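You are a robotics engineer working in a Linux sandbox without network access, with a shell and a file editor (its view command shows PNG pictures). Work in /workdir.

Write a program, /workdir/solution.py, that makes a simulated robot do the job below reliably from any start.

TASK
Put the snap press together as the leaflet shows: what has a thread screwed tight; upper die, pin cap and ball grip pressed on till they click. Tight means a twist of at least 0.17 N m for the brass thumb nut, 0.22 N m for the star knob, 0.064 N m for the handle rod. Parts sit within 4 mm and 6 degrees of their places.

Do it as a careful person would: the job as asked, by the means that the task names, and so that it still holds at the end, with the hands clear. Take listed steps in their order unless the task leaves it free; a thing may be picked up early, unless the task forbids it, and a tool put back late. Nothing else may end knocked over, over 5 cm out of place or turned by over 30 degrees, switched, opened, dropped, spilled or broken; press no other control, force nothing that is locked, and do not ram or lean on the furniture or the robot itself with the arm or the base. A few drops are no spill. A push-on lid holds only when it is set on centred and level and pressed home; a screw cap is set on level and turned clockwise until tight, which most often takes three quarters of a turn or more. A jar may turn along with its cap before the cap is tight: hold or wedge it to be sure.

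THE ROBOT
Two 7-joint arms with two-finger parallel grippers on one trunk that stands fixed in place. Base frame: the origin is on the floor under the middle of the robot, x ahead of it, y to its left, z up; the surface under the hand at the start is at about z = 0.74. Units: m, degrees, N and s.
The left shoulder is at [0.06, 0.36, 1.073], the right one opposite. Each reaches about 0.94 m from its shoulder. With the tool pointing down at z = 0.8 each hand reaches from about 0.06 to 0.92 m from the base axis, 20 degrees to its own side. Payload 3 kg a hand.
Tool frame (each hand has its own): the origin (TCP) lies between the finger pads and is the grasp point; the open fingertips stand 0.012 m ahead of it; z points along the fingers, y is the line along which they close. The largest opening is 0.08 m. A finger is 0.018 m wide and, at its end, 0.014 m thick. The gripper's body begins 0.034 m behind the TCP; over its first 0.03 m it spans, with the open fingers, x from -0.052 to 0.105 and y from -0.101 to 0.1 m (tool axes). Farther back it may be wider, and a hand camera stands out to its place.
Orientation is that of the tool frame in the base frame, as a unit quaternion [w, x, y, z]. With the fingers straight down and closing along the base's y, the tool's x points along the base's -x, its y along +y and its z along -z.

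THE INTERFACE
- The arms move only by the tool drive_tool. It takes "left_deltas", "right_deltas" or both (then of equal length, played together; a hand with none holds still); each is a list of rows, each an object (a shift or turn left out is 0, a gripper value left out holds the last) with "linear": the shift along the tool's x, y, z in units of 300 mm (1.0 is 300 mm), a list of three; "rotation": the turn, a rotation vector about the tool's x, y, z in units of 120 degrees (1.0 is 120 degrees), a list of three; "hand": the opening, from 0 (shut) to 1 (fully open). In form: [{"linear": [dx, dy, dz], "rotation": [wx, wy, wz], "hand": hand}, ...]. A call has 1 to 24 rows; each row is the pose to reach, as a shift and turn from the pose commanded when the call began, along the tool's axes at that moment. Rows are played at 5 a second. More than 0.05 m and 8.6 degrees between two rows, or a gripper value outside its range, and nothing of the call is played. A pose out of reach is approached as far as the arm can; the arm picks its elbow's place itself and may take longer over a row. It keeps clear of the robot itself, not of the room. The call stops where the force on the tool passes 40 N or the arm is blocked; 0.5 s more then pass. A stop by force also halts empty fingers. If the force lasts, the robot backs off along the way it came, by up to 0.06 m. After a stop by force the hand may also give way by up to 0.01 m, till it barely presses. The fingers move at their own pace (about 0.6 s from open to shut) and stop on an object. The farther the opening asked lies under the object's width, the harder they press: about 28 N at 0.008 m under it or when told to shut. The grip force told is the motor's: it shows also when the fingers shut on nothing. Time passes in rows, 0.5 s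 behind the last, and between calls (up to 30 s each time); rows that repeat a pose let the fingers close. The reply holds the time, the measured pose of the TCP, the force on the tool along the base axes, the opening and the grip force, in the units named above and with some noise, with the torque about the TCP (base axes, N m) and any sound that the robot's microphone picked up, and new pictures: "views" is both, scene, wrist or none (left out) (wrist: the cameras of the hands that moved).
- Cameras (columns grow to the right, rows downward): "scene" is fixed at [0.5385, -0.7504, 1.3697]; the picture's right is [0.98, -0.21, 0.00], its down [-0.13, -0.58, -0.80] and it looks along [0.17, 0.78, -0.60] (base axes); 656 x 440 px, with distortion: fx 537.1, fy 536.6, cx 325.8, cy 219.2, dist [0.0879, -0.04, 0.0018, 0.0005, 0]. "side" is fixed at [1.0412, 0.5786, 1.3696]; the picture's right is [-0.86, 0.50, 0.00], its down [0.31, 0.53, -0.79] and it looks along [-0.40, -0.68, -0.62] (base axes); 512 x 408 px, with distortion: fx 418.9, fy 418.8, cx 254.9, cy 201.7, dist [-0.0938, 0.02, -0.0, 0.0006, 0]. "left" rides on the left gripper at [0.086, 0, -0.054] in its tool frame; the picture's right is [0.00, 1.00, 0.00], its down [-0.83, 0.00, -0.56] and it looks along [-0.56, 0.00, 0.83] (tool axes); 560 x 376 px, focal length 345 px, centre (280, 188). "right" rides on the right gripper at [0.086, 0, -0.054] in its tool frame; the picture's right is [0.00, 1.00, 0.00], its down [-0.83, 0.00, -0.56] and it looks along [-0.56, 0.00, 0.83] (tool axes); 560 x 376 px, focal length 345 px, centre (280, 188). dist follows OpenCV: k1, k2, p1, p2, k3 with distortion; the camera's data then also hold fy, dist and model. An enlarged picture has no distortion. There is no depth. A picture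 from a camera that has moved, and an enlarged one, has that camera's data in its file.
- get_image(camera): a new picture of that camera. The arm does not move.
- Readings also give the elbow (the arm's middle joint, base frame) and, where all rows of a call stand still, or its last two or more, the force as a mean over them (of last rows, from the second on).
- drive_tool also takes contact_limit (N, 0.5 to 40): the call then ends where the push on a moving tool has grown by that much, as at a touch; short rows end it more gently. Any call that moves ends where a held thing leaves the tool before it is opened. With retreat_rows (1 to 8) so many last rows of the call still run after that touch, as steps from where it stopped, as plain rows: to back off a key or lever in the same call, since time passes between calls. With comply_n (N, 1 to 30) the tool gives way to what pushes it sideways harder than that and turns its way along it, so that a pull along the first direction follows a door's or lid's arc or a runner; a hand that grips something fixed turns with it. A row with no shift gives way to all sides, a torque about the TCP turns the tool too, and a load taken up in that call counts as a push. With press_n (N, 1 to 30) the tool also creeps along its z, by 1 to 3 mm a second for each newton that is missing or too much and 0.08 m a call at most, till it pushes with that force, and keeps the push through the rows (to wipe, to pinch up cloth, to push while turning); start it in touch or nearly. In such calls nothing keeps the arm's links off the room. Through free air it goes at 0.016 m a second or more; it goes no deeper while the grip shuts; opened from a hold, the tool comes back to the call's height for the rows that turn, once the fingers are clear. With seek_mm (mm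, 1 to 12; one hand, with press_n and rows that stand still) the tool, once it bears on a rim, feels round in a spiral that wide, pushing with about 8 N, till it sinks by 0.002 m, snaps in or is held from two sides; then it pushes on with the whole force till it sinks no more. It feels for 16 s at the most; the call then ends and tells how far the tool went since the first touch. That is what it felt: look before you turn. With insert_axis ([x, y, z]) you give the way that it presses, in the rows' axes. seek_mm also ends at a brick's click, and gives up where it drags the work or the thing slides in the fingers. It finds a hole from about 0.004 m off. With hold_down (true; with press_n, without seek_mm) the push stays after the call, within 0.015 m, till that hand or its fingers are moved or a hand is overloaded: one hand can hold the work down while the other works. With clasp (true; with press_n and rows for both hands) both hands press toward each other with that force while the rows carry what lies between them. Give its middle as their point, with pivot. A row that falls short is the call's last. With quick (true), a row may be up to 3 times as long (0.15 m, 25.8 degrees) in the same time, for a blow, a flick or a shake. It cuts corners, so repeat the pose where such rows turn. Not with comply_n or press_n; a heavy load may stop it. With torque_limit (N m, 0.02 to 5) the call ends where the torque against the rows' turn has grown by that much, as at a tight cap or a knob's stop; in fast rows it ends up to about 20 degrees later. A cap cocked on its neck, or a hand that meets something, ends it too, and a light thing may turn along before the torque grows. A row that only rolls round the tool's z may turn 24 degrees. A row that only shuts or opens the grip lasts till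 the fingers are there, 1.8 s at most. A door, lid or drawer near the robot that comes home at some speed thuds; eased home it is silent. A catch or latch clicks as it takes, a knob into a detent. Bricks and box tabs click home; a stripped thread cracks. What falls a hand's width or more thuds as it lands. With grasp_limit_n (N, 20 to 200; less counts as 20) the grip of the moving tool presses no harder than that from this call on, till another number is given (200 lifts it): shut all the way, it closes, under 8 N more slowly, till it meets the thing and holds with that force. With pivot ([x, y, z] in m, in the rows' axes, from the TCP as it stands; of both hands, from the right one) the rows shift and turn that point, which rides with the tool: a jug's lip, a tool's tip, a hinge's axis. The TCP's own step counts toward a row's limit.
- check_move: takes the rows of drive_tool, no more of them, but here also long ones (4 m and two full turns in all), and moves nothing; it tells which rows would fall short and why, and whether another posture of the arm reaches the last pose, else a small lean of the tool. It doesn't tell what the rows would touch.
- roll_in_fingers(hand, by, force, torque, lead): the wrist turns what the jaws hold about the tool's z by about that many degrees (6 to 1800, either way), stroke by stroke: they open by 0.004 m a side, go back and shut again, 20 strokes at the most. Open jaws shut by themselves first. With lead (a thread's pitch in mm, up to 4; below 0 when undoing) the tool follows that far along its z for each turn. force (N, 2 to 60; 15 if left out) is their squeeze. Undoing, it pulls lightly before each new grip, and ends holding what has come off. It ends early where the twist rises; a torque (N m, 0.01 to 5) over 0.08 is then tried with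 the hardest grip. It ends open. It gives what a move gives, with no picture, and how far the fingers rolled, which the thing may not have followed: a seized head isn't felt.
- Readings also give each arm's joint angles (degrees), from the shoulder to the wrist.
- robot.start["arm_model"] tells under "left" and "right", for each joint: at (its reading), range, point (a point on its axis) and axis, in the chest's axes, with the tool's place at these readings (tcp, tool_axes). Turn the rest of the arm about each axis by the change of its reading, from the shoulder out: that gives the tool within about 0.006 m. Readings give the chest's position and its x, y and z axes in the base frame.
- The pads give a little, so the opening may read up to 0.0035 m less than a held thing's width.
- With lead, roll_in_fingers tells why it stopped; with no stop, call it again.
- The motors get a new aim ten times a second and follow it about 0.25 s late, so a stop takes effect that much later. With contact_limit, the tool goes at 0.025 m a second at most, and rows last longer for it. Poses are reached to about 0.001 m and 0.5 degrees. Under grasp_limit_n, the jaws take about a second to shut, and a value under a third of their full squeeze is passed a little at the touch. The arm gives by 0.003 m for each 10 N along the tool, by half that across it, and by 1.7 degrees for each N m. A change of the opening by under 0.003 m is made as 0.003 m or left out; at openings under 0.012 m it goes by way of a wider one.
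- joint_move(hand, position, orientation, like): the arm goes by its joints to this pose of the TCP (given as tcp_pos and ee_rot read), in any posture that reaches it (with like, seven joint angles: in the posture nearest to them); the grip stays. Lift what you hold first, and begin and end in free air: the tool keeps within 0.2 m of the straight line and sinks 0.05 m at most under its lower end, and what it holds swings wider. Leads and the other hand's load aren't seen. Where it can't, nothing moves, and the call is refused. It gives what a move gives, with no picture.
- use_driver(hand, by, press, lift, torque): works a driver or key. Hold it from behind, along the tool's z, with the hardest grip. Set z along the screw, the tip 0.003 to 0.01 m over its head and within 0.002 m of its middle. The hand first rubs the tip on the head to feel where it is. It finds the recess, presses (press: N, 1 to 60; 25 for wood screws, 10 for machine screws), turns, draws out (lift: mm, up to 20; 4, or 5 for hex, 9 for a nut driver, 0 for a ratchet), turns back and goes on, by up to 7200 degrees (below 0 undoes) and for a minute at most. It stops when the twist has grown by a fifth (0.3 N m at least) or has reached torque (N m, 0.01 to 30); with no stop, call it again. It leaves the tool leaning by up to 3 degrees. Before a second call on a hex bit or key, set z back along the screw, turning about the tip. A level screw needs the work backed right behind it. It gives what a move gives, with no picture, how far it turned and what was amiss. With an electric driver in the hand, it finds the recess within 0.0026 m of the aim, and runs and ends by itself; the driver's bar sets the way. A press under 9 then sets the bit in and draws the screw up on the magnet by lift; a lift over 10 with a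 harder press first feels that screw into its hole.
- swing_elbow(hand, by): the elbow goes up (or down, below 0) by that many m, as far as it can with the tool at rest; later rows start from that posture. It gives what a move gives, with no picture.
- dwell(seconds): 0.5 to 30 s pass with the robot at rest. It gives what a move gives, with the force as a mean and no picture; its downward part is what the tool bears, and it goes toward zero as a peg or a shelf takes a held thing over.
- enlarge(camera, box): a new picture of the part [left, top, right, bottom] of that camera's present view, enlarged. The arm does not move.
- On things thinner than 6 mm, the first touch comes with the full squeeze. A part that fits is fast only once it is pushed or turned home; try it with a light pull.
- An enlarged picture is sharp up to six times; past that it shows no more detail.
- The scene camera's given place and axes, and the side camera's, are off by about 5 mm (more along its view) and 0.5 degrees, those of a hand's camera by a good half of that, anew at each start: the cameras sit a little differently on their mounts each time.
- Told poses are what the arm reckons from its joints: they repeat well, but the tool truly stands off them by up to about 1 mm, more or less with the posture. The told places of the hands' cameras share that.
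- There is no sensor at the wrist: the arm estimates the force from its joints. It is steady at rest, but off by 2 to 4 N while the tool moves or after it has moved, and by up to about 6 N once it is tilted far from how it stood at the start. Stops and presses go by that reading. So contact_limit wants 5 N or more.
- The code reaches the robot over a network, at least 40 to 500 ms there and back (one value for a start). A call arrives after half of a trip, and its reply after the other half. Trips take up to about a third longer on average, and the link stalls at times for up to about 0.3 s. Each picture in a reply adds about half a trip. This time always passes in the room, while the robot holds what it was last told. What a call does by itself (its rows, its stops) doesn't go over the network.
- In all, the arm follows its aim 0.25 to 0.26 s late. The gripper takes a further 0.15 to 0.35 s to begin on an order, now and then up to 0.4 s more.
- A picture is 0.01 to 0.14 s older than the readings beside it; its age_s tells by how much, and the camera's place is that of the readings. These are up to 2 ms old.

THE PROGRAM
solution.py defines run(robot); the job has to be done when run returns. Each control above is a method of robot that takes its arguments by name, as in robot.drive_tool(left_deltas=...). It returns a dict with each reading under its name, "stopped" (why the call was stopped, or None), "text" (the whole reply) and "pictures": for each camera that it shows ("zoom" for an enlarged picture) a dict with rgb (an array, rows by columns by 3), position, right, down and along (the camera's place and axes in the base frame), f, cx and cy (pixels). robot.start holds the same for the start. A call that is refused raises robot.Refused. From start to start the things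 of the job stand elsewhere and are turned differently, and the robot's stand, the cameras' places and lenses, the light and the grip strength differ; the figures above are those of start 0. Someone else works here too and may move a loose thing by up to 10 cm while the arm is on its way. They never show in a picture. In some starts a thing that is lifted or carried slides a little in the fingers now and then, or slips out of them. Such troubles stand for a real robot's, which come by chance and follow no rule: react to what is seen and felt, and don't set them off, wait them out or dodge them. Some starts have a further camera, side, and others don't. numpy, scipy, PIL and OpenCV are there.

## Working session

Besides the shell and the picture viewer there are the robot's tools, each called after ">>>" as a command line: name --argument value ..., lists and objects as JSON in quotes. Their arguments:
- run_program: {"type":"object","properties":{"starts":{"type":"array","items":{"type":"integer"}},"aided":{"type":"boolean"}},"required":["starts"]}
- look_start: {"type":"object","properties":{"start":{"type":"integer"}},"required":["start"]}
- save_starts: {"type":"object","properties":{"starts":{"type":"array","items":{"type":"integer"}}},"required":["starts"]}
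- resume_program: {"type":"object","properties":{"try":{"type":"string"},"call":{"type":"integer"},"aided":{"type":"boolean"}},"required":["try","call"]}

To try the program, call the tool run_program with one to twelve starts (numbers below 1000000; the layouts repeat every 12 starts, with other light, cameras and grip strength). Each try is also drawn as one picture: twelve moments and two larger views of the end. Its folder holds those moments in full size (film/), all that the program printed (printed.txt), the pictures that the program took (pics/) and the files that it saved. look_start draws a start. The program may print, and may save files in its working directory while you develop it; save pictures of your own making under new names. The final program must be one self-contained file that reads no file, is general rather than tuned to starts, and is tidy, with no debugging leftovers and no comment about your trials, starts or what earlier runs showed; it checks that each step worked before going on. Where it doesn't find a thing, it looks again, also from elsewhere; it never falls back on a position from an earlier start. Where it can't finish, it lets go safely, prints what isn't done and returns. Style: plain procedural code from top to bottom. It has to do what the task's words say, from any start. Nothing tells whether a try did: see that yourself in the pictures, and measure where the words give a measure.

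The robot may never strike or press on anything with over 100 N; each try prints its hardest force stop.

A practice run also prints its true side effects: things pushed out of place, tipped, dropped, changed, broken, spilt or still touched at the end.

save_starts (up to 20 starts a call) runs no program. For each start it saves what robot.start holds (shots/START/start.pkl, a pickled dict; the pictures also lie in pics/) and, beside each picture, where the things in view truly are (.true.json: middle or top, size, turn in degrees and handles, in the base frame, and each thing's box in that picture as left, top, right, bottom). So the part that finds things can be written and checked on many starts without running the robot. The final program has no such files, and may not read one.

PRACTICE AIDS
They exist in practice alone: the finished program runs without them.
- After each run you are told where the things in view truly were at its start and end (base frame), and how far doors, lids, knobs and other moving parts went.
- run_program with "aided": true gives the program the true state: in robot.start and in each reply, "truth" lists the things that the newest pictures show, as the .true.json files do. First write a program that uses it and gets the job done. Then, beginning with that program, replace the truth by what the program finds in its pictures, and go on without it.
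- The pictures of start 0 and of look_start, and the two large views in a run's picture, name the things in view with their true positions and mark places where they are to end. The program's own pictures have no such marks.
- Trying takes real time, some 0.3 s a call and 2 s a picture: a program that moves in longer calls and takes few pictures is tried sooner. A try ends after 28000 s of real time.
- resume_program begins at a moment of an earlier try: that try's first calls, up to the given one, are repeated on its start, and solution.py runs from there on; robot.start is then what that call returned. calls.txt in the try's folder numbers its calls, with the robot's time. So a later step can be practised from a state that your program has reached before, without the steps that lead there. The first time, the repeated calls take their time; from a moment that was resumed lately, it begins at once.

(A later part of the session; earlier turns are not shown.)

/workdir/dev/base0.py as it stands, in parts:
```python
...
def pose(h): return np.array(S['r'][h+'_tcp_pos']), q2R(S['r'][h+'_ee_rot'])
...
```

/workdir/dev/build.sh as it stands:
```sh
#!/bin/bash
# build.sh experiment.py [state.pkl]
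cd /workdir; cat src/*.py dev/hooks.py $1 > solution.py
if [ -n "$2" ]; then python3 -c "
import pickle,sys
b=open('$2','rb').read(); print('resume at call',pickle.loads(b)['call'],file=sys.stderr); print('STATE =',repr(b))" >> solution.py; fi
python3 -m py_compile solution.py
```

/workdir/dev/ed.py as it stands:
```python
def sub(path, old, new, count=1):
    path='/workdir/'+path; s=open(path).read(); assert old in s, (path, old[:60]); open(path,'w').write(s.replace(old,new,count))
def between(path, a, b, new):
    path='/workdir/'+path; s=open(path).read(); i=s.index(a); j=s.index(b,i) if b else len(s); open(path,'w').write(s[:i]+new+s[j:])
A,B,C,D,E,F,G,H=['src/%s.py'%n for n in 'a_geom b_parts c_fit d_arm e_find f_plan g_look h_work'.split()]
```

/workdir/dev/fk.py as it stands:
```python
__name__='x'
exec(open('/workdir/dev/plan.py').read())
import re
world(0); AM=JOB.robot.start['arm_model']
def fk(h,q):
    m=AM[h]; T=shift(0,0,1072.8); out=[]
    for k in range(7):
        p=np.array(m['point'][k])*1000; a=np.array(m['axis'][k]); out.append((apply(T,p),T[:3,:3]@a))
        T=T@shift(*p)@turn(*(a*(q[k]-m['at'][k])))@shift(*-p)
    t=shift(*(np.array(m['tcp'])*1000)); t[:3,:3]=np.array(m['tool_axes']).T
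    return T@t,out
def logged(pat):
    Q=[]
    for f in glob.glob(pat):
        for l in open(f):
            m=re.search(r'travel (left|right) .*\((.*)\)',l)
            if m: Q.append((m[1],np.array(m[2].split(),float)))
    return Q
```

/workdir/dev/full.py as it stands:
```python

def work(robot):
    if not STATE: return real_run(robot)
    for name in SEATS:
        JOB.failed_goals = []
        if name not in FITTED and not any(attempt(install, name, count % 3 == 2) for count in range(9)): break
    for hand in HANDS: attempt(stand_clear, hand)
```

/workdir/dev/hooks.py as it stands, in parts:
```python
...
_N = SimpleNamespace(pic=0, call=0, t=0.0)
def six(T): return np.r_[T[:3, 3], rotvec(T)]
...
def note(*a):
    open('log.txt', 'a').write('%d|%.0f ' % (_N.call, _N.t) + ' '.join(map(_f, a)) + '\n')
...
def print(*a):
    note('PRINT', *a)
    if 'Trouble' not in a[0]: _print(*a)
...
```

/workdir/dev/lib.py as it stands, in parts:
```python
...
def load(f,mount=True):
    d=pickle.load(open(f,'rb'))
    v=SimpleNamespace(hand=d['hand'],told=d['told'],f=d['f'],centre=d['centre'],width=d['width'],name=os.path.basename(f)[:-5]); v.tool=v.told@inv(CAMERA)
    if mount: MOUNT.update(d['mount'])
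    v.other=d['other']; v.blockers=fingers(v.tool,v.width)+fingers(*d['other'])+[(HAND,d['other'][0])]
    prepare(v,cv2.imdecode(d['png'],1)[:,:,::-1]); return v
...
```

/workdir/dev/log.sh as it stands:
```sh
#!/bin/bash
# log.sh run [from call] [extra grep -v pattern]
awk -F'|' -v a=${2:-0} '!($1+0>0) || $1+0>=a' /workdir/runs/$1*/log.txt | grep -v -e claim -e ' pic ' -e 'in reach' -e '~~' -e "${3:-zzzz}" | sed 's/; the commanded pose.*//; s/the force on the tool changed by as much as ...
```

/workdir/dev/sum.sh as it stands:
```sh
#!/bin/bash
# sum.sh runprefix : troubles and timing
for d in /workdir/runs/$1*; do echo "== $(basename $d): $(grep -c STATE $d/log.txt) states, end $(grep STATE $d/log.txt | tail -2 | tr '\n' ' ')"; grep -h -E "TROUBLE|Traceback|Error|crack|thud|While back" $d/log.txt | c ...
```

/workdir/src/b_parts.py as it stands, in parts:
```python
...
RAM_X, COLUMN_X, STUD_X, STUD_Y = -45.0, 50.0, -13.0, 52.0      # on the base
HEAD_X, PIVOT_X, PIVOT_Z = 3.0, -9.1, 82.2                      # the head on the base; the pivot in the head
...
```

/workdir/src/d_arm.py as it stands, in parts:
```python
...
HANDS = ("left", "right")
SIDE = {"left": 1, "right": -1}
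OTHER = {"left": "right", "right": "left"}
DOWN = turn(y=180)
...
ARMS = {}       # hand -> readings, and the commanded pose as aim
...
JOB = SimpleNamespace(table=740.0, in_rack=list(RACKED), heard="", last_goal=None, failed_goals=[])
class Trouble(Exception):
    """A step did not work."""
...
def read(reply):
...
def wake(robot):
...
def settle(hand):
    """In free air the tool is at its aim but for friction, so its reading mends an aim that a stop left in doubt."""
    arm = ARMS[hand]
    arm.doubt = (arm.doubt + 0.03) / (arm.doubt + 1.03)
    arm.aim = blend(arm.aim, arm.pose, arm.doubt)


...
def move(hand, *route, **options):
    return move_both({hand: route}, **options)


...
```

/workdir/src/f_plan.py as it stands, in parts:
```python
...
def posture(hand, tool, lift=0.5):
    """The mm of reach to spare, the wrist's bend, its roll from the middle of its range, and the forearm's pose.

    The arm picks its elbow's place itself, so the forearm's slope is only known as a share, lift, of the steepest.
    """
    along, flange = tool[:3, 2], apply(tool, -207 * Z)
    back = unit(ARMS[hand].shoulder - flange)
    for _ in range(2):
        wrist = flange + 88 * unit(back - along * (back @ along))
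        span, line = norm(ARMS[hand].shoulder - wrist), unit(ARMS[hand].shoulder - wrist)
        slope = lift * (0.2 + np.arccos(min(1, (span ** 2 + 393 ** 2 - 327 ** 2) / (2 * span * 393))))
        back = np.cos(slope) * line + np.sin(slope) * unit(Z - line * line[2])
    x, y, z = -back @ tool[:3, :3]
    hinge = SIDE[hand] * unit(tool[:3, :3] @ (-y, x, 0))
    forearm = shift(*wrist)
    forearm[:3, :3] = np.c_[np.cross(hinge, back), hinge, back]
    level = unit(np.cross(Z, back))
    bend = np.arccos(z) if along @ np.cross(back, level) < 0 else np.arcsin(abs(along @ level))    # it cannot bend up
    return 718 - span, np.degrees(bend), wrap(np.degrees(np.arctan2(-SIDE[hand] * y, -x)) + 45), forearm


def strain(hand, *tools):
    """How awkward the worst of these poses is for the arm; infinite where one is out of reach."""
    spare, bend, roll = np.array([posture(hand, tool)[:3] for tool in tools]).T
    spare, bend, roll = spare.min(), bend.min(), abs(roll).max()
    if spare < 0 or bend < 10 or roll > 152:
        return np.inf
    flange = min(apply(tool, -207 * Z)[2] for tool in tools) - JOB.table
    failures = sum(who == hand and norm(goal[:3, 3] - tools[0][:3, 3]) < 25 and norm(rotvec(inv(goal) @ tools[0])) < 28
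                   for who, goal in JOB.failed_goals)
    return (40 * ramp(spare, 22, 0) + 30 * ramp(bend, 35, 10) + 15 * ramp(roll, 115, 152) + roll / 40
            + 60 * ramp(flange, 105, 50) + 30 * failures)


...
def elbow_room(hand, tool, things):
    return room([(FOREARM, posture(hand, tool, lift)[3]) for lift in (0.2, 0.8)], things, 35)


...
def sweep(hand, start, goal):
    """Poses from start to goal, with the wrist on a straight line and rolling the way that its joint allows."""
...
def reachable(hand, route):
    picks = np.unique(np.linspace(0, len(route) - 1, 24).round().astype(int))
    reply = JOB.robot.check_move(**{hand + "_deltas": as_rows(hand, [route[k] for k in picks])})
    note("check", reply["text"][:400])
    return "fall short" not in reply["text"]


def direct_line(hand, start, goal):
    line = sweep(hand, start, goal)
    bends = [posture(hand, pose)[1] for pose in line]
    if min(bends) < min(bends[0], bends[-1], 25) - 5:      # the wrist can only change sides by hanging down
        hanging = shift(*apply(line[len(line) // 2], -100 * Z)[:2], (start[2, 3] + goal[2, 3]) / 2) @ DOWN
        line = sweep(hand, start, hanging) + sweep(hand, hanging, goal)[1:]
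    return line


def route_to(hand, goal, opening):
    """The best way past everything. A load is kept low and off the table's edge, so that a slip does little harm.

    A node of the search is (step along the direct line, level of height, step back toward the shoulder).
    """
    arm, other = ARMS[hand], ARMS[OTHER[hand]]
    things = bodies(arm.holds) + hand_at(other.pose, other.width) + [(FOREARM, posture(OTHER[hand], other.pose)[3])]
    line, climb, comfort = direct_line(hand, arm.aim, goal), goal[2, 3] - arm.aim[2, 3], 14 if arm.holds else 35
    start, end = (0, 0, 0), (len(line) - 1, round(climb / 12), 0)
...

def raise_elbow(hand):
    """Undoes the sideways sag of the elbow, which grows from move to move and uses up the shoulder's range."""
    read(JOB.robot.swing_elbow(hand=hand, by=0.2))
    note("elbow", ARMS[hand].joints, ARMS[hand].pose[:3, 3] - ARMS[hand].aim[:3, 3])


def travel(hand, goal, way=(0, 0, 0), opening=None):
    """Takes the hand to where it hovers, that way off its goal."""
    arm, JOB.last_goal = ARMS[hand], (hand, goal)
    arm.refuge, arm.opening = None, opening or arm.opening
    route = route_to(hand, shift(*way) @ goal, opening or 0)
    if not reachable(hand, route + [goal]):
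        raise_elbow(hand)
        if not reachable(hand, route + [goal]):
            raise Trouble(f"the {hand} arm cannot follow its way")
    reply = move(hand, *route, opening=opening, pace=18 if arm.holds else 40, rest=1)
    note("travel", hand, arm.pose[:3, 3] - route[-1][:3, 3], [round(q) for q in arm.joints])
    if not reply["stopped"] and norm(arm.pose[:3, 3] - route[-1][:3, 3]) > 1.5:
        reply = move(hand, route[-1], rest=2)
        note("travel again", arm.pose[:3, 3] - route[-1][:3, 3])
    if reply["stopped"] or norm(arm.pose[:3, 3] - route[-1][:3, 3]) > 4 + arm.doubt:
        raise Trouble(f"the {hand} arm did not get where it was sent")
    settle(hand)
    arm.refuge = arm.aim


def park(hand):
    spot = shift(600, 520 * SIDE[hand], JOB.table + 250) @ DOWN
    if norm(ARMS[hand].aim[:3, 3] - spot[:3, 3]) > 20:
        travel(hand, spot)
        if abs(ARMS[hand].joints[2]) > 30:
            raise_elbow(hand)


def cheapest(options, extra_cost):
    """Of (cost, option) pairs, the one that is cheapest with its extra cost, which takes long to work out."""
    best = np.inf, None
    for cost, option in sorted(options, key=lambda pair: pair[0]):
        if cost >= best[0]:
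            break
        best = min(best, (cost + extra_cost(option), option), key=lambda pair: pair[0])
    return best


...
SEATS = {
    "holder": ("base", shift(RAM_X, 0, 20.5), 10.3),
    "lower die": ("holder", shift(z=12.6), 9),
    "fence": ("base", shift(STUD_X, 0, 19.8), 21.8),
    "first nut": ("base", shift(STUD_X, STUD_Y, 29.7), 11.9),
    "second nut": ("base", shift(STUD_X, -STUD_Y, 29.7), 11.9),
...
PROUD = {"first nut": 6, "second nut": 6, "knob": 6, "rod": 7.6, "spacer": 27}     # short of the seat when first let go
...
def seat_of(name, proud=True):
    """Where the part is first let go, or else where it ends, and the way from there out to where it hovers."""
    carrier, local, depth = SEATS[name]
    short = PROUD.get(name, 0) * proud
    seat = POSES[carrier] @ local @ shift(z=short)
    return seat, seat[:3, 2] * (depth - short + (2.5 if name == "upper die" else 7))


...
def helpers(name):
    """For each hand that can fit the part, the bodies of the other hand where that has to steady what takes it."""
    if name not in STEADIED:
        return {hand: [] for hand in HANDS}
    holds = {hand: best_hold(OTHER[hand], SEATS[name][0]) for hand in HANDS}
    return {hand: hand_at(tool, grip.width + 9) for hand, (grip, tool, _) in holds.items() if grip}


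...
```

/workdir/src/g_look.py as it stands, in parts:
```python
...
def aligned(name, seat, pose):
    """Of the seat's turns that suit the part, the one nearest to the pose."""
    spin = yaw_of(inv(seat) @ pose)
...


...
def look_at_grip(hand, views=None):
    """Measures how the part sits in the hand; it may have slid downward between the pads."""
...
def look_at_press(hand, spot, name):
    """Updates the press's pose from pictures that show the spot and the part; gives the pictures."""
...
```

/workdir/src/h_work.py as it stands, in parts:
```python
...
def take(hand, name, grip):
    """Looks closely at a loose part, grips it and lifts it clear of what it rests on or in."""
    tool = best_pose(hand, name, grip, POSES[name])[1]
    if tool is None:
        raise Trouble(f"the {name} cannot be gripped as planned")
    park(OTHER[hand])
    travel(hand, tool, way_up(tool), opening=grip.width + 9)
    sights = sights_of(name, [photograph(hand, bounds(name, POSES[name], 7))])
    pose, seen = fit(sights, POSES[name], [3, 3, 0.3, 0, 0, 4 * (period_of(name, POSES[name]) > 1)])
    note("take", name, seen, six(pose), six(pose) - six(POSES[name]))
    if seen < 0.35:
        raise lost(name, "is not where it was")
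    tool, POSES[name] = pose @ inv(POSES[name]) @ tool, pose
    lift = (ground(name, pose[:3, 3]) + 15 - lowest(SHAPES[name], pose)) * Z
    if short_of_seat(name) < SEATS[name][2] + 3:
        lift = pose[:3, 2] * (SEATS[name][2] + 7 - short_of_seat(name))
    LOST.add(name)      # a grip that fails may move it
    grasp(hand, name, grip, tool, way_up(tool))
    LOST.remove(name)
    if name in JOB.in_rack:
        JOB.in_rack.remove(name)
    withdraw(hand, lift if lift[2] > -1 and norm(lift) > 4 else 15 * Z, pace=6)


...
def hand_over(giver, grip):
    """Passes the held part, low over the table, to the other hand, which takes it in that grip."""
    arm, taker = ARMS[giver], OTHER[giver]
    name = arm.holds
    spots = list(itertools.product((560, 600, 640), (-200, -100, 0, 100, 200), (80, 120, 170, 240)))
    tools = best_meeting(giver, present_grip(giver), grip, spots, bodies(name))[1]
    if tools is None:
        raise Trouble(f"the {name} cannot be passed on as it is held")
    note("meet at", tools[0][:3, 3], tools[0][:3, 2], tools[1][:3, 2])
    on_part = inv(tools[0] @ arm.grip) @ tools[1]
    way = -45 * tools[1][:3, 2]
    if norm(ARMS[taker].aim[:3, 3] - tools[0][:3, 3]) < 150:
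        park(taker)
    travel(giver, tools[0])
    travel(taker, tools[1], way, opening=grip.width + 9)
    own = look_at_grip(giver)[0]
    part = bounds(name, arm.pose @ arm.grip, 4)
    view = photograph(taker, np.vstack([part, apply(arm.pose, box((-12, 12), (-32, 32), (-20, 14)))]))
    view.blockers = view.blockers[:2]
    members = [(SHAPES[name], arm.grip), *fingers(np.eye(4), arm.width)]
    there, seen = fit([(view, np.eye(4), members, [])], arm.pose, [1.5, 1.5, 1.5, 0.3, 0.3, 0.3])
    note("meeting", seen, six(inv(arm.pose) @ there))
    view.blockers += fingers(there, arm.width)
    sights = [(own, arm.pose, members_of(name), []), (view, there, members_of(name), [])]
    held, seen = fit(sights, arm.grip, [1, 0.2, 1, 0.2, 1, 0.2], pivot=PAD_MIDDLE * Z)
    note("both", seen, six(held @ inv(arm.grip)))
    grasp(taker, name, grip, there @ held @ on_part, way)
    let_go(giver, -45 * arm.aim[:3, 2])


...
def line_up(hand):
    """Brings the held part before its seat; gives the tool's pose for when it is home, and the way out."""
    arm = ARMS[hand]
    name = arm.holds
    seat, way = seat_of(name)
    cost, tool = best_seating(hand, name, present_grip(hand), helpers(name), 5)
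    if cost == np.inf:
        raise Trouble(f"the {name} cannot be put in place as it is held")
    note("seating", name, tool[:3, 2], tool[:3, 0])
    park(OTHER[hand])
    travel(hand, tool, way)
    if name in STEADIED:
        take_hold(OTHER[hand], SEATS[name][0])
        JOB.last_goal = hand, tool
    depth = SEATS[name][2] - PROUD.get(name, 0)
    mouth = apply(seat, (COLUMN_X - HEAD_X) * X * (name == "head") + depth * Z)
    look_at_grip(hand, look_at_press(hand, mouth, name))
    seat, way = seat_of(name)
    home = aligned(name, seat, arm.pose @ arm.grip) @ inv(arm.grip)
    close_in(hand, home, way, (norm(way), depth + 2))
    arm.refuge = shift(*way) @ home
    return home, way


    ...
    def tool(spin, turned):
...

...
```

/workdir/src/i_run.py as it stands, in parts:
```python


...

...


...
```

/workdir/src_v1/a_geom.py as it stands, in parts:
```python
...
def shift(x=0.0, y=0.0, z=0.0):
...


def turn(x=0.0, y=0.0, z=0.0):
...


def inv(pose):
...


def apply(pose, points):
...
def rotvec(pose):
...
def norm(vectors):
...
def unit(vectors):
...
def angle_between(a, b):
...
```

View /workdir/pics/m1.png

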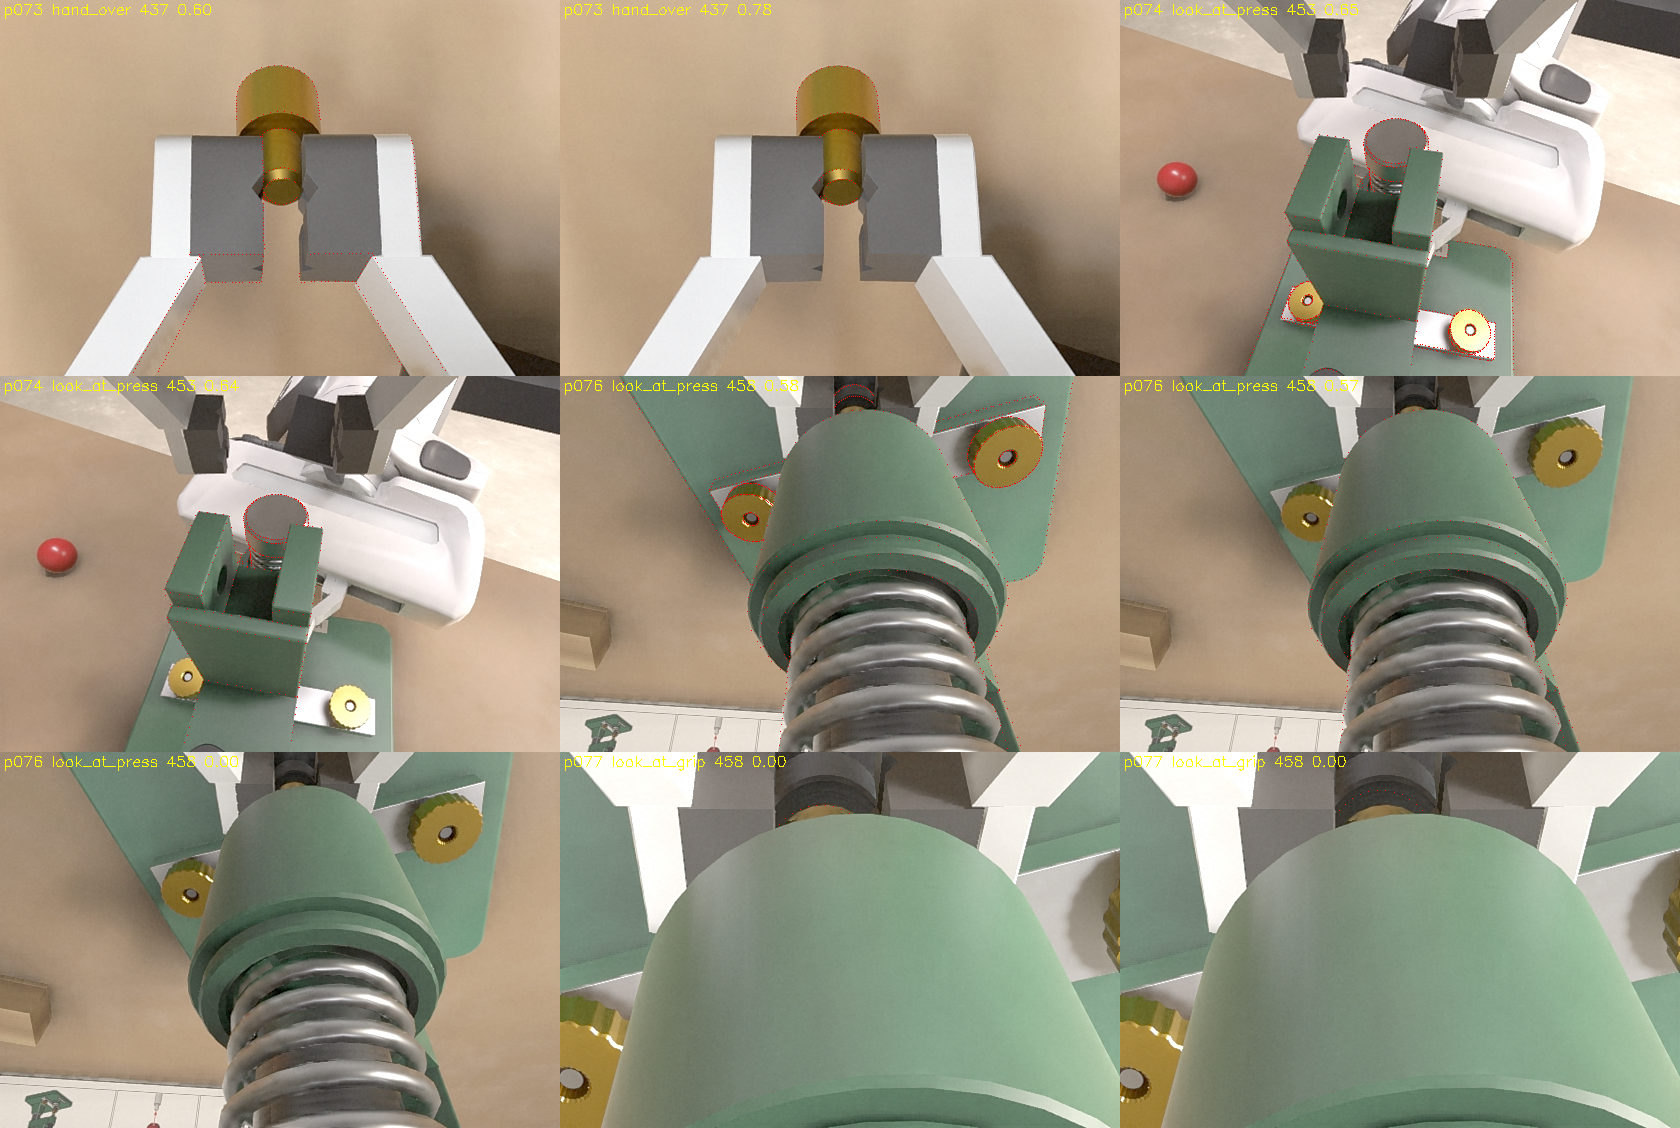

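```bash
cd /workdir && cat dev/ik.py; python3 -c "
import pickle,numpy as np
s=pickle.load(open('shots/0/start.pkl','rb'))
for h in ('left','right'):
    for k,v in s['arm_model'][h].items(): print(h,k,np.round(v,3).tolist())
"; grep -h -A1 "joint_move" runs/02*/log.txt | cut -c1-200 | head; grep -h joint_move runs/0[12]*/calls.txt | cut -c1-250 | head -4; dev/log.sh 030_start120 260 "close_in\|slid " | head -24
```

```text
exec(open('/workdir/dev/fk.py').read())
print(AM['left']['range'], AM['left']['at'])
ROLLS=np.arange(-210,211,3.)
def ik(h,tool,q7=ROLLS):
    # all postures by q7 (normal branch)
    S=ARMS[h].shoulder; z7=tool[:3,2]; F=apply(tool,-207*Z)
    a=np.radians(q7)[:,None]
    out=-(np.cos(a)*tool[:3,0]-np.sin(a)*tool[:3,1])      # from the wrist to the tool axis
    W=F-88*out; d=S-W; L=norm(d); d=d/L[:,None]
    c=(L**2+392.8**2-326.6**2)/(2*L*392.8)
    ang=np.arccos(np.clip(c,-1,1))+np.arctan2(82.5,384)      # between forearm axis (back) and the line to the shoulder
    u,v=-(d*out).sum(1),-(d@z7)                              # back = -out*sin(q6) - z7*cos(q6)
    k=np.cos(ang)/np.hypot(u,v)
    res=[]
    for sg in (-1,1):
        q6=np.arctan2(u,v)+sg*np.arccos(np.clip(k,-1,1))
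        back=-out*np.sin(q6)[:,None]-z7*np.cos(q6)[:,None]
        side=unit(d-back*(d*back).sum(1)[:,None])
        E=W+384*back+82.5*side
        e=unit(E-S); w=unit((W-S)-e*((W-S)*e).sum(1)[:,None]); t=np.arctan2(82.5,316)
        up=e*np.cos(t)-w*np.sin(t)
        q2=np.degrees(np.arccos(up[:,2]))
        h6=np.cross(out,z7); h4=np.cross(-back,side)
        q5=np.degrees(np.arctan2((np.cross(h4,h6)*-back).sum(1),(h4*h6).sum(1)))
        q4=np.degrees(np.arccos((up*-back).sum(1)))
        q1=np.degrees(np.arctan2(up[:,1],up[:,0])); h2=unit(np.cross(Z,up))
        q3=np.degrees(np.arctan2((np.cross(h2,h4)*up).sum(1),(h2*h4).sum(1)))
        res.append(np.c_[q1,q2,q3,q4,q5,np.degrees(q6),q7][(abs(c)<1)&(abs(k)<1)])
    return np.vstack(res)
if 0:
    Q=logged('/workdir/runs/02[12]*/log.txt'); print(len(Q))
    for h,q in Q[::3]:
        T,_=fk(h,q); r=ik(h,T,q[6:7])
        print(h[0],q.round(0),'tz',T[:3,2].round(1),'err',abs(r-q).max(1).min().round(1) if len(r) else None, np.round(posture(h,T)[:3]))
left at [5.71, 2.3, 3.58, 125.98, -0.2, 51.7, 9.38]
left range [[-164.0, 164.0], [-99.0, 99.0], [-164.0, 164.0], [6.0, 174.0], [-164.0, 164.0], [-33.0, 179.0], [-209.0, 119.0]]
left point [[0.06, 0.36, 0.0], [0.06, 0.36, 0.0], [0.073, 0.359, 0.316], [0.154, 0.345, 0.312], [0.502, 0.288, 0.139], [0.502, 0.288, 0.139], [0.589, 0.274, 0.032]]
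left axis [[0.0, 0.0, -1.0], [0.1, 0.995, 0.0], [-0.04, 0.004, -0.999], [0.162, 0.987, -0.002], [-0.774, 0.128, 0.619], [0.164, 0.986, 0.0], [-0.001, -0.0, 1.0]]
261|577 slide [ 0.71  0.75 19.85] [0.6 2.2 1.9]
262|578 slide [0.81 0.25 1.95] [3.9 1.3 0.1]
263|580 slide [0.91 0.25 0.85] [0.9 0.2 5.7]
267|584 press base 0.70 [0.25 0.28 0.  ] [-0.26 -0.24  0.04]
267|584 SEATED collar (0.00 0.00 0.00 0.00 0.00 0.23 0.19 0.22) [-0.24 -0.21 13.93 -0.06  0.08  0.  ]
267|584 PRINT Trouble: the collar does not show in its place.
267|584 TROUBLE the collar does not show in its place
273|593 travel right [0.39 0.57 0.63] (5 40 21 79 -5 52 -37)
276|598 travel right [ 0.28  0.7  -0.01] (18 46 19 66 -41 62 -103)
277|598 examine collar ((0.62 101 [0. 0. 1.]) (0.62 100 [0. 0. 1.]) (0.62 100 [0. 0. 1.]) (0.57 79 [0. 0. 1.]) (0.63 109 [-0.03  0.02  1.  ])) [795.17 -21.92 873.89]
277|598 STATE collar
277|598 PLAN knob 111.17 ([704.94 237.41] (left 0 32.50 True) [570. 140.] (right -7 32.50 True))
279|609 travel right [ 0.49 -0.15 -0.57] (-15 8 -2 121 0 51 -17)
281|614 travel left [0.66 0.74 0.26] (19 39 -9 102 9 39 -50)
282|614 take knob 0.78 [707.12 237.37 739.83  -0.    -0.    17.5 ] [ 2.18 -0.03 -0.17 -0.   -0.   -1.89]
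285|619 gripped 32.30 32.50 [-1.2 -1.3  0.2]
288|624 travel left [ 0.86 -0.41  0.03] (29 31 -5 124 6 25 -51)
289|628   > drive_tool {'contact_limit': 6} stopped in row 13 (left hand): touch
293|635 travel left [-1.1   0.85 -0.34] (9 8 -26 122 5 51 -20)
296|642 travel right [-0.89 -0.33 -1.1 ] (26 48 20 91 -17 39 -28)
297|642 take knob 0.73 [568.03 139.98 739.47  -0.02   0.12 -55.72] [-3.09  0.16 -0.55 -0.02 -0.   14.49]
300|647 gripped 33.00 32.50 [-0.4  3.2  1.8]
301|649 seating knob [ 0.09  0.09 -0.99] [-0.69 -0.71 -0.12]
304|660 travel right [-0.22 -0.28 -0.69] (17 57 13 54 -9 63 -18)Traceback (most recent call last):
  File "<string>", line 5, in <module>
    for k,v in s['arm_model'][h].items(): print(h,k,np.round(v,3).tolist())
                                                    ~~~~~~~~^^^^^
    return _wrapfunc(a, 'round', decimals=decimals, out=out)
    return _wrapit(obj, method, *args, **kwds)
    result = getattr(arr, method)(*args, **kwds)
numpy._core._exceptions._UFuncOutputCastingError: Cannot cast ufunc 'multiply' output from dtype('float64') to dtype('bool') with casting rule 'same_kind'
```

```bash
cd /workdir && cat dev/fk.py && python3 - <<'EOF'
exec(open('/workdir/dev/ed.py').read())
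sub(F,'''def strain(hand''','''def upright_joints(hand, tool):
    """The joint angles that reach the tool's pose with the elbow straight above the line from shoulder to wrist."""
    _, _, roll, forearm = posture(hand, tool, lift=1)
    hinge, back, wrist = forearm[:3, 1:].T
    reach = wrist - ARMS[hand].shoulder
    level, span = unit(np.cross(reach, Z)) * SIDE[hand], norm(reach)
    pitch = angle_between(Z, reach) - np.degrees(np.arccos(min(1, (span ** 2 + 327 ** 2 - 393 ** 2) / (2 * span * 327)))) - 14.6
    twist = np.arctan2(np.cross(level, hinge) @ back, level @ hinge)
    return np.array([-SIDE[hand] * np.degrees(np.arctan2(reach[1], reach[0])), pitch, 0, angle_between(-Z, back) - pitch,
                     SIDE[hand] * np.degrees(twist), angle_between(-back, tool[:3, 2]), roll - 45])


def strain(hand''')
EOF
cat > /tmp/t2.py <<'EOF'
exec(open('/workdir/dev/fk.py').read())
for h in HANDS:
  for q in ([10,30,0,100,20,50,-30],[39,45,0,113,-135,67,-15],[-20,10,0,120,80,70,60],[-20,-15,0,130,-80,20,-160]):
    T,_=fk(h,np.array(q,float)); print(h,q,upright_joints(h,T).round())
EOF
python3 /tmp/t2.py
```

```text
__name__='x'
exec(open('/workdir/dev/plan.py').read())
import re
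world(0); AM=JOB.robot.start['arm_model']
def fk(h,q):
    m=AM[h]; T=shift(0,0,1072.8); out=[]
    for k in range(7):
        p=np.array(m['point'][k])*1000; a=np.array(m['axis'][k]); out.append((apply(T,p),T[:3,:3]@a))
        T=T@shift(*p)@turn(*(a*(q[k]-m['at'][k])))@shift(*-p)
    t=shift(*(np.array(m['tcp'])*1000)); t[:3,:3]=np.array(m['tool_axes']).T
    return T@t,out
def logged(pat):
    Q=[]
    for f in glob.glob(pat):
        for l in open(f):
            m=re.search(r'travel (left|right) .*\((.*)\)',l)
            if m: Q.append((m[1],np.array(m[2].split(),float)))
    return Q
left [10, 30, 0, 100, 20, 50, -30] [ 10.  30.   0.  99.  20.  51. -29.]
left [39, 45, 0, 113, -135, 67, -15] [  40.   45.    0.  111. -134.   66.  -16.]
left [-20, 10, 0, 120, 80, 70, 60] [-20.  11.   0. 117.  79.  70.  63.]
left [-20, -15, 0, 130, -80, 20, -160] [ -20.  -13.    0.  122.  -66.   22. -175.]
right [10, 30, 0, 100, 20, 50, -30] [ 10.  30.   0.  99.  20.  51. -29.]
right [39, 45, 0, 113, -135, 67, -15] [  40.   45.    0.  111. -134.   66.  -16.]
right [-20, 10, 0, 120, 80, 70, 60] [-20.  11.   0. 117.  79.  70.  63.]
right [-20, -15, 0, 130, -80, 20, -160] [ -20.  -13.    0.  122.  -66.   22. -175.]
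```

```bash
cd /workdir && sed -i 's/    for _ in range(2):\n        wrist/XX/' src/f_plan.py && python3 - <<'EOF'
exec(open('/workdir/dev/ed.py').read())
sub(F,'''for _ in range(2):
        wrist''','''for _ in range(3):
        wrist''')
EOF
cat > /tmp/e.py <<'EOF'

def jm(hand, pose, like):
    arm=ARMS[hand]; t=_N.t
    try:
        r=read(JOB.robot.joint_move(hand=hand, position=((pose[:3,3]-arm.bias)/1000).tolist(), orientation=np.roll(Rotation.from_matrix(pose[:3,:3]).as_quat(),1).tolist(), like=list(map(float,like))))
    except JOB.robot.Refused as e:
        note('REFUSED',e); return
    arm.aim=pose
    note('jm dt',_N.t-t,six(inv(pose)@arm.pose),np.round(like),np.round(arm.joints))
def work(robot):
    wake(robot); h='right'; arm=ARMS[h]; note(arm.bias)
    a=shift(600,-430,740+150)@DOWN
    move(h,a,rest=1); note(np.round(arm.joints))
    jm(h,a,upright_joints(h,a))
    move(h,a,rest=2); note('row after',six(inv(a)@arm.pose))
    b=shift(600,-380,740+70)@turn(x=70)@turn(z=90)@DOWN@turn(z=180)
    b=min((b@turn(z=k) for k in (0,180)),key=lambda p:-p[2,0])
    line=sweep(h,a,b); note(len(line))
    for p in line[3::3]+[line[-1]]: jm(h,p,upright_joints(h,p))
    move(h,b,rest=2); note('row after',six(inv(b)@arm.pose))
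    move(h,*line[::-1],rest=1); note('back',np.round(arm.joints),six(inv(a)@arm.pose))
    jm(h,a,upright_joints(h,a))
    move(h,*line,rest=1); note('rows',np.round(arm.joints),six(inv(b)@arm.pose))
    for s in (.33,.5,1): jm(h,b,np.array(arm.joints)+(upright_joints(h,b)-arm.joints)*s)
    move(h,b@shift(z=-40),b,rest=2); note('row after',six(inv(b)@arm.pose),np.round(arm.joints))
    move(h,*line[::-1],rest=1)
    c=shift(600,-480,740+22)@DOWN
    move(h,c,rest=1); jm(h,c,upright_joints(h,c)); jm(h,shift(x=100)@c,upright_joints(h,shift(x=100)@c))
    move(h,a,rest=1)
EOF
dev/build.sh /tmp/e.py
```

```text
(no output)
```

>>> run_program --starts '[123]'

```text
start 123: the program ran to its end; ended at 39 s after 20 calls; force stops 0; side effects: none; picture: runs/031_start123/film.png
truly, at the start (base frame, m): press base middle [0.742, 0.099, 0.818], turned -91.0 degrees; die holder middle [0.867, -0.023, 0.75], turned -98.0 degrees; cupped lower die middle [0.805, -0.115, 0.767], turned -76.0 degrees; cloth fence middle [0.594, -0.087, 0.745], turned -96.0 degrees; square spacer middle [0.923, 0.209, 0.757], turned -76.0 degrees; press head middle [0.668, 0.244, 0.787], turned -88.0 degrees; clamp collar middle [0.93, 0.336, 0.744], turned -62.0 degrees; return spring middle [0.804, 0.308, 0.752], turned -122.0 degrees; press ram middle [0.685, 0.348, 0.78], turned -88.0 degrees; lever block middle [0.62, 0.348, 0.758], turned -99.0 degrees; pivot pin middle [0.827, -0.202, 0.772], turned -76.0 degrees; brass thumb nut middle [0.776, -0.022, 0.747], turned -91.0 degrees; brass thumb nut middle [0.717, -0.18, 0.747], turned -98.0 degrees; star knob middle [0.767, 0.413, 0.75], turned -122.0 degrees; brass upper die middle [0.816, -0.159, 0.769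], turned -76.0 degrees; pin cap middle [0.548, -0.114, 0.747], turned -88.0 degrees
truly, at the end (base frame, m): press base middle [0.742, 0.099, 0.818], turned -91.0 degrees; die holder middle [0.867, -0.023, 0.75], turned -98.0 degrees; cupped lower die middle [0.805, -0.115, 0.767], turned -76.0 degrees; cloth fence middle [0.594, -0.087, 0.745], turned -96.0 degrees; square spacer middle [0.923, 0.209, 0.757], turned -76.0 degrees; press head middle [0.668, 0.244, 0.787], turned -88.0 degrees; clamp collar middle [0.93, 0.336, 0.744], turned -62.0 degrees; return spring middle [0.804, 0.308, 0.752], turned -122.0 degrees; press ram middle [0.685, 0.348, 0.78], turned -88.0 degrees; lever block middle [0.62, 0.348, 0.758], turned -99.0 degrees; pivot pin middle [0.827, -0.202, 0.772], turned -76.0 degrees; brass thumb nut middle [0.776, -0.022, 0.747], turned -91.0 degrees; brass thumb nut middle [0.717, -0.18, 0.747], turned -98.0 degrees; star knob middle [0.767, 0.413, 0.75], turned -122.0 degrees; brass upper die middle [0.816, -0.159, 0.769], turned -76.0 degrees; pin cap middle [0.548, -0.114, 0.747], turned -88.0 degrees
```

```bash
cd /workdir && dev/log.sh 031
```

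```text
0|0 [-0.41 -1.1  -0.3 ]
1|2 [ -4.  15.  -3. 129.   2.  36.  -8.]
2|4 jm dt 1.10 [ 0.01  0.5  -0.1  -0.    0.   -0.11] [ -7.  15.   0. 128.   0.  37.  -7.] [ -7.  15.  -0. 128.   0.  37.  -7.]
3|5 row after [ 0.11 -0.    0.    0.    0.    0.  ]
3|5 10
4|7 jm dt 1.90 [-0.28 -0.09  0.19  0.11 -0.17 -0.07] [ -9.  24.   0. 124.  36.  42.  -8.] [ -9.  24.   0. 124.  36.  41.  -8.]
5|8 jm dt 1.40 [-0.11 -0.19  0.69  0.04  0.17  0.22] [-14.  32.   0. 117.  55.  60.   5.] [-14.  32.   1. 117.  55.  59.   5.]
6|10 jm dt 1.60 [ 0.36  0.19 -0.46  0.07  0.01  0.05] [-21.  43.   0. 108.  62.  82.  28.] [-22.  43.   2. 108.  62.  81.  28.]
7|11 jm dt 1.00 [ 0.02  0.09 -0.23  0.11 -0.04 -0.02] [-21.  43.   0. 108.  62.  82.  28.] [-22.  43.   2. 108.  62.  81.  28.]
8|12 row after [ 0.12  0.09 -0.26  0.11 -0.04 -0.02]
9|17 back [  3.  15. -10. 128.   5.  37. -10.] [-0.09 -0.3   0.   -0.11  0.    0.11]
10|18 jm dt 1.30 [-0.19 -0.    0.3  -0.11  0.11  0.11] [ -7.  15.   0. 128.   0.  37.  -7.] [ -5.  15.  -2. 128.   1.  37.  -8.]
11|22 rows [-30.  43.  10. 109.  58.  77.  30.] [-0.12  0.19  0.25  0.07  0.01  0.05]
12|24 jm dt 1.20 [ 0.03  0.49  0.09 -0.    0.08  0.  ] [-27.  43.   7. 109.  59.  79.  29.] [-28.  43.   8. 109.  59.  78.  29.]
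13|25 jm dt 1.00 [ 0.13  0.19  0.06 -0.11 -0.04  0.02] [-24.  43.   4. 108.  61.  80.  28.] [-24.  43.   4. 108.  61.  80.  28.]
14|26 jm dt 1.10 [ 0.35  0.09  0.08 -0.11 -0.04  0.02] [-21.  43.   0. 108.  62.  82.  28.] [-21.  43.   1. 108.  62.  82.  28.]
15|28 row after [-0.1   0.19  0.03 -0.07  0.01 -0.05] [-21.  43.   1. 108.  62.  82.  28.]
18|35 jm dt 1.30 [-0.19  0.6  -0.1   0.11  0.    0.11] [-13.  33.   0. 124.   0.  23. -13.] [-12.  33.  -0. 124.   0.  22. -12.]
19|37 jm dt 1.60 [ 0.01 -0.   -0.1   0.    0.11  0.11] [-11.  44.   0. 101.   0.  35. -11.] [-10.  44.  -0. 102.   0.  34. -11.]
20|39 STATE end
```

```bash
cd /workdir && dev/log.sh 030_start120 452 "close_in\|slid \|PRINT" | head -22; grep -h "^46[13]|.*route" runs/030_start122/log.txt runs/030_start120/log.txt| cut -c1-600; sed -n 465,467p runs/030_start120/calls.txt | cut -c1-200;  dev/log.sh 030_start122 183 "close_in\|slid \|PRINT" | head -18
```

```text
453|1005 travel left [0.6  0.45 0.16] (-22 38 29 116 62 40 -146)
456|1014 travel right [-0.31  0.17 -0.38] (9 57 38 90 54 16 60)
457|1014 grip 0.80 [-0.91  0.2  -0.18 -0.18 -0.15  0.07]
458|1014 meeting 0.58 [-0.32 -2.29 -0.38  0.14  0.74 -0.41]
458|1014 both 0.68 [ 0.1  -0.09 -0.06 -0.13 -0.17  0.06]
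461|1019 gripped 11.90 13 [-5.5  1.8  0.1]
463|1022 seating upper die [ 0.99  0.02 -0.12] [0.12 0.   0.99]
465|1028 travel left [-0.2  -0.15 -0.24] (-18 8 1 122 0 51 -16)
467|1048   > drive_tool {} stopped in row 24 (right hand): the held thing left the tool
467|1048 TROUBLE the upper die slipped out of the fingers
471|1053 travel right [-0.28  0.12  0.06] (18 10 10 118 -5 56 -29)
474|1056 travel right [ 0.3  -0.22 -0.48] (-2 30 18 98 6 57 -110)
477|1063 travel right [-0.07 -0.01  0.3 ] (53 33 -17 114 0 22 39)
480|1069 travel right [-0.06 -0.41  0.2 ] (41 36 -2 89 -27 62 -66)
481|1069 examine upper die ((0.55 57 [-0.82 -0.57 -0.  ]) (0.44 14 [-0.8  -0.59 -0.  ]) (0.43 13 [-0.81 -0.59 -0.  ]) (0.43 13 [-0.8  -0.59 -0.  ]) (0.48 32 [-0.81 -0.58 -0.01])) [647.97  21.17 744.41]
481|1069 PLAN upper die 318.97 ([647.97  21.17] (right 14 13 True) (left -21 7 False) (right -7 13 True))
483|1102 travel right [ 0.01 -0.36  0.16] (15 42 17 106 -26 21 -165)
484|1102 take upper die 0.82 [ 646.96   21.91  746.44  107.34   33.76 -107.34] [-1.01  0.74 -0.03 -0.1   0.14  0.1 ]
487|1107 gripped 11.90 13 [0.  2.6 0.5]
488|1108 meet at [640. 200. 820.] [ 0.14  0.89 -0.44] [ 0.14 -0.89 -0.44]
492|1130 travel right [ 0.09  0.05 -0.07] (12 67 43 78 72 15 30)
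494|1134 travel left [ 0.53 -0.48  0.9 ] (-42 39 40 120 61 48 -160)
461|1015 ~~route 89 482 ((0 0 0 3) (0 0 1 15) (1 -1 2 17) (2 0 2 21) (3 0 2 13) (4 0 2 13) (5 0 2 19) (6 -1 2 19) (7 -2 2 18) (8 -2 2 24) (9 -3 2 14) (10 -3 2 17) (11 -3 1 17) (12 -3 1 17) (13 -3 1 17) (14 -3 1 15) (15 -3 1 13) (16 -2 1 24) (17 -2 1 24) (18 -3 1 14) (19 -3 1 13) (19 -3 0 12) (19 -2 0 20) (19 -1 0 25) (19 0 0 25) (19 1 0 25))
463|1022 ~~route 8 15 ((0 0 0 25) (1 3 0 35) (2 6 0 35) (3 9 0 35) (4 12 0 35) (5 12 0 35) (6 12 0 35) (7 12 0 35))
465 1028.2 s drive_tool
466 1042.6 s check_move
467 1048.1 s drive_tool
184|407 travel right [-0.7   0.59  0.86] (-24 8 8 121 -1 51 -15)
186|411 travel left [-0.25 -0.1  -0.22] (8 51 8 82 -5 34 -12)
187|411 take spacer 0.82 [806.15 155.8  739.75   0.     0.    60.27] [ 1.98 -0.37 -0.25  0.    0.   -0.63]
190|416 gripped 0.00 28 [-1.1 -0.9  1.6]
190|416 TROUBLE the grip on the spacer failed
196|425 travel left [-0.17  0.75 -0.33] (-3 16 14 124 3 27 -22)
199|429 travel left [-0.63 -0.34  0.17] (12 45 14 65 -37 71 -86)
202|436 travel left [ 0.5  -0.42  0.33] (10 51 3 76 -8 38 17)
205|441 travel left [0.31 0.18 0.09] (5 61 16 58 -42 49 -115)
206|441 examine spacer ((0.78 236 [ 0. -0.  1.]) (0.78 236 [ 0. -0.  1.]) (0.78 236 [ 0. -0.  1.]) (0.78 236 [ 0. -0.  1.]) (0.84 275 [ 0.01 -0.01  1.  ])) [895.84 197.37 738.67]
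206|441 PLAN spacer 57.28 ([895.84 197.37] (left -30 28 True))
208|449 travel left [ 0.33 -0.48  0.5 ] (-5 68 24 60 -7 30 -36)
209|449 take spacer 0.78 [ 895.54  197.46  739.8    -0.      0.   -130.58] [-0.3   0.1  -0.2  -0.    0.    0.12]
212|453 gripped 27.30 28 [-0.1 -2.5 -0.3]
213|455 seating spacer [ 0.13 -0.48 -0.87] [-0.22  0.84 -0.5 ]
216|466 travel left [-0.28 -0.27  0.34] (-7 54 40 75 -7 42 -56)
218|466 press base 0.71 [-0.37 -2.94  0.59] [ 0.41 -0.18 -0.18]
218|466 grip 0.75 [-0.2  -0.27  0.35  0.04  0.55 -0.12]
```

```bash
cd /workdir && python3 - <<'EOF'
exec(open('/workdir/dev/ed.py').read())
between(F,'def direct_line','def route_to','''def direct_line(hand, start, goal):
    """The sweep from start to goal; it goes by a hanging pose where the wrist has to change sides."""
    line = sweep(hand, start, goal)
    twists = [upright_joints(hand, pose)[4] for pose in line]
    if abs(np.diff(twists)).max() > 30 and norm(rotvec(inv(start) @ goal)) > 20:
        hanging = shift(*apply(line[len(line) // 2], -60 * Z)[:2], (start[2, 3] + goal[2, 3]) / 2) @ DOWN
        line = sweep(hand, start, hanging) + sweep(hand, hanging, goal)[1:]
    return line


''')
between(F,'def raise_elbow','def cheapest','''def raise_elbow(hand):
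    """Undoes the sideways sag of the elbow, which would grow from move to move; the tool stays where it is."""
    arm = ARMS[hand]
    present, upright = np.array(arm.joints), upright_joints(hand, arm.aim)
    sag = abs(upright - present).max()
    if 12 < sag < 75 and upright[5] > 15 and abs(upright[4]) < 160 and abs(upright[6] + 45) < 156:
        for joints in np.linspace(present, upright, int(sag / 15) + 2)[1:]:
            read(JOB.robot.joint_move(hand=hand, position=((arm.aim[:3, 3] - arm.bias) / 1000).tolist(), like=joints.tolist(),
                                      orientation=np.roll(Rotation.from_matrix(arm.aim[:3, :3]).as_quat(), 1).tolist()))
    note("elbow", hand, present.round(), upright.round(), np.round(arm.joints) if sag > 12 else "")


def travel(hand, goal, way=(0, 0, 0), opening=None):
    """Takes the hand to where it hovers, that way off its goal."""
    arm, JOB.last_goal = ARMS[hand], (hand, goal)
    arm.refuge, arm.opening = None, opening or arm.opening
    route = route_to(hand, shift(*way) @ goal, opening or 0)
    while route:
        twists = np.array([upright_joints(hand, pose)[4] for pose in [arm.aim, *route]])
        count = np.argmax(abs(twists - twists[0]) > 35) or len(route)
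        leg, route = route[:count], route[count:]
        if not reachable(hand, leg if route else leg + [goal]):
            raise Trouble(f"the {hand} arm cannot follow its way")
        reply = move(hand, *leg, opening=opening, pace=18 if arm.holds else 40, rest=1)
        if not reply["stopped"] and norm(arm.pose[:3, 3] - leg[-1][:3, 3]) > 1.5:
            reply = move(hand, leg[-1], rest=2)
            note("travel again", arm.pose[:3, 3] - leg[-1][:3, 3])
        if reply["stopped"] or norm(arm.pose[:3, 3] - leg[-1][:3, 3]) > 4 + arm.doubt:
            raise Trouble(f"the {hand} arm did not get where it was sent")
        settle(hand)
        raise_elbow(hand)
    arm.refuge = arm.aim


def park(hand):
    spot = shift(620, 520 * SIDE[hand], JOB.table + 230) @ DOWN
    if norm(ARMS[hand].aim[:3, 3] - spot[:3, 3]) > 20:
        travel(hand, spot)


''')
sub(F,'for lift in (0.2, 0.8)]','for lift in (0.6, 1)]')
sub(H,'''    if norm(ARMS[taker].aim[:3, 3] - tools[0][:3, 3]) < 150:
        park(taker)
''','''    park(taker)
''')
sub(H,'''    park(OTHER[hand])
    travel(hand, tool, way)
''','''    park(OTHER[hand])
    if name == "upper die":     # under the ram it is out of the camera's sight
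        travel(hand, tool, way - 30 * unit(tool[:3, 2] * (1, 1, 0)))
        look_at_grip(hand, look_at_press(hand, mouth, name))
        tool = aligned(name, seat_of(name)[0], arm.pose @ arm.grip) @ inv(arm.grip)
    travel(hand, tool, way)
''')
sub(H,'''    depth = SEATS[name][2] - PROUD.get(name, 0)
    mouth = apply(seat, (COLUMN_X - HEAD_X) * X * (name == "head") + depth * Z)
    look_at_grip(hand, look_at_press(hand, mouth, name))
''','''    views = look_at_press(hand, mouth, name)
    if name != "upper die":
        look_at_grip(hand, views)
''')
sub(H,'''    seat, way = seat_of(name)
    cost, tool''','''    seat, way = seat_of(name)
    depth = SEATS[name][2] - PROUD.get(name, 0)
    mouth = apply(seat, (COLUMN_X - HEAD_X) * X * (name == "head") + depth * Z)
    cost, tool''')
EOF
dev/build.sh dev/full.py runs/030_start123/state_ram.pkl
```

```text
resume at call 410
```

>>> resume_program --try "030_start123" --call 410

```text
start 123: the program ran to its end; ended at 1916 s after 502 calls; force stops 0; side effects: none; picture: runs/032_start123/film.png
truly, at the start (base frame, m): press base middle [0.742, 0.099, 0.818], turned -91.0 degrees; die holder middle [0.867, -0.023, 0.75], turned -98.0 degrees; cupped lower die middle [0.805, -0.115, 0.767], turned -76.0 degrees; cloth fence middle [0.594, -0.087, 0.745], turned -96.0 degrees; square spacer middle [0.923, 0.209, 0.757], turned -76.0 degrees; press head middle [0.668, 0.244, 0.787], turned -88.0 degrees; clamp collar middle [0.93, 0.336, 0.744], turned -62.0 degrees; return spring middle [0.804, 0.308, 0.752], turned -122.0 degrees; press ram middle [0.685, 0.348, 0.78], turned -88.0 degrees; lever block middle [0.62, 0.348, 0.758], turned -99.0 degrees; pivot pin middle [0.827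, -0.202, 0.772], turned -76.0 degrees; brass thumb nut middle [0.776, -0.022, 0.747], turned -91.0 degrees; brass thumb nut middle [0.717, -0.18, 0.747], turned -98.0 degrees; star knob middle [0.767, 0.413, 0.75], turned -122.0 degrees; brass upper die middle [0.816, -0.159, 0.769], turned -76.0 degrees; pin cap middle [0.548, -0.114, 0.747], turned -88.0 degrees
truly, at the end (base frame, m): press base middle [0.742, 0.099, 0.818], turned -91.0 degrees; die holder middle [0.697, 0.1, 0.771], turned -44.0 degrees; cupped lower die middle [0.697, 0.1, 0.783], turned -76.0 degrees; square spacer middle [0.792, 0.099, 0.822], turned 180.0 degrees; press head middle [0.745, 0.099, 0.887], turned -91.0 degrees; clamp collar middle [0.792, 0.098, 0.879], turned -79.0 degrees; return spring middle [0.697, 0.1, 0.887], turned -93.0 degrees; press ram middle [0.698, 0.1, 0.869], turned 56.0 degrees; lever block middle [0.715, 0.099, 0.928], turned -91.0 degrees; pivot pin middle [0.736, 0.099, 0.921], turned -1.0 degrees; brass thumb nut middle [0.73, 0.151, 0.777], turned -53.0 degrees; brass thumb nut middle [0.729, 0.047, 0.777], turned -94.0 degrees; star knob middle [0.792, 0.099, 0.893], turned -177.0 degrees; brass upper die middle [0.698, 0.1, 0.826], turned -47.0 degrees; handle rod middle [0.704, 0.1, 0.972], turned -20.0 degrees; red ball grip middle [0.704, 0.1, 1.013], turned -110.0 degrees
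```

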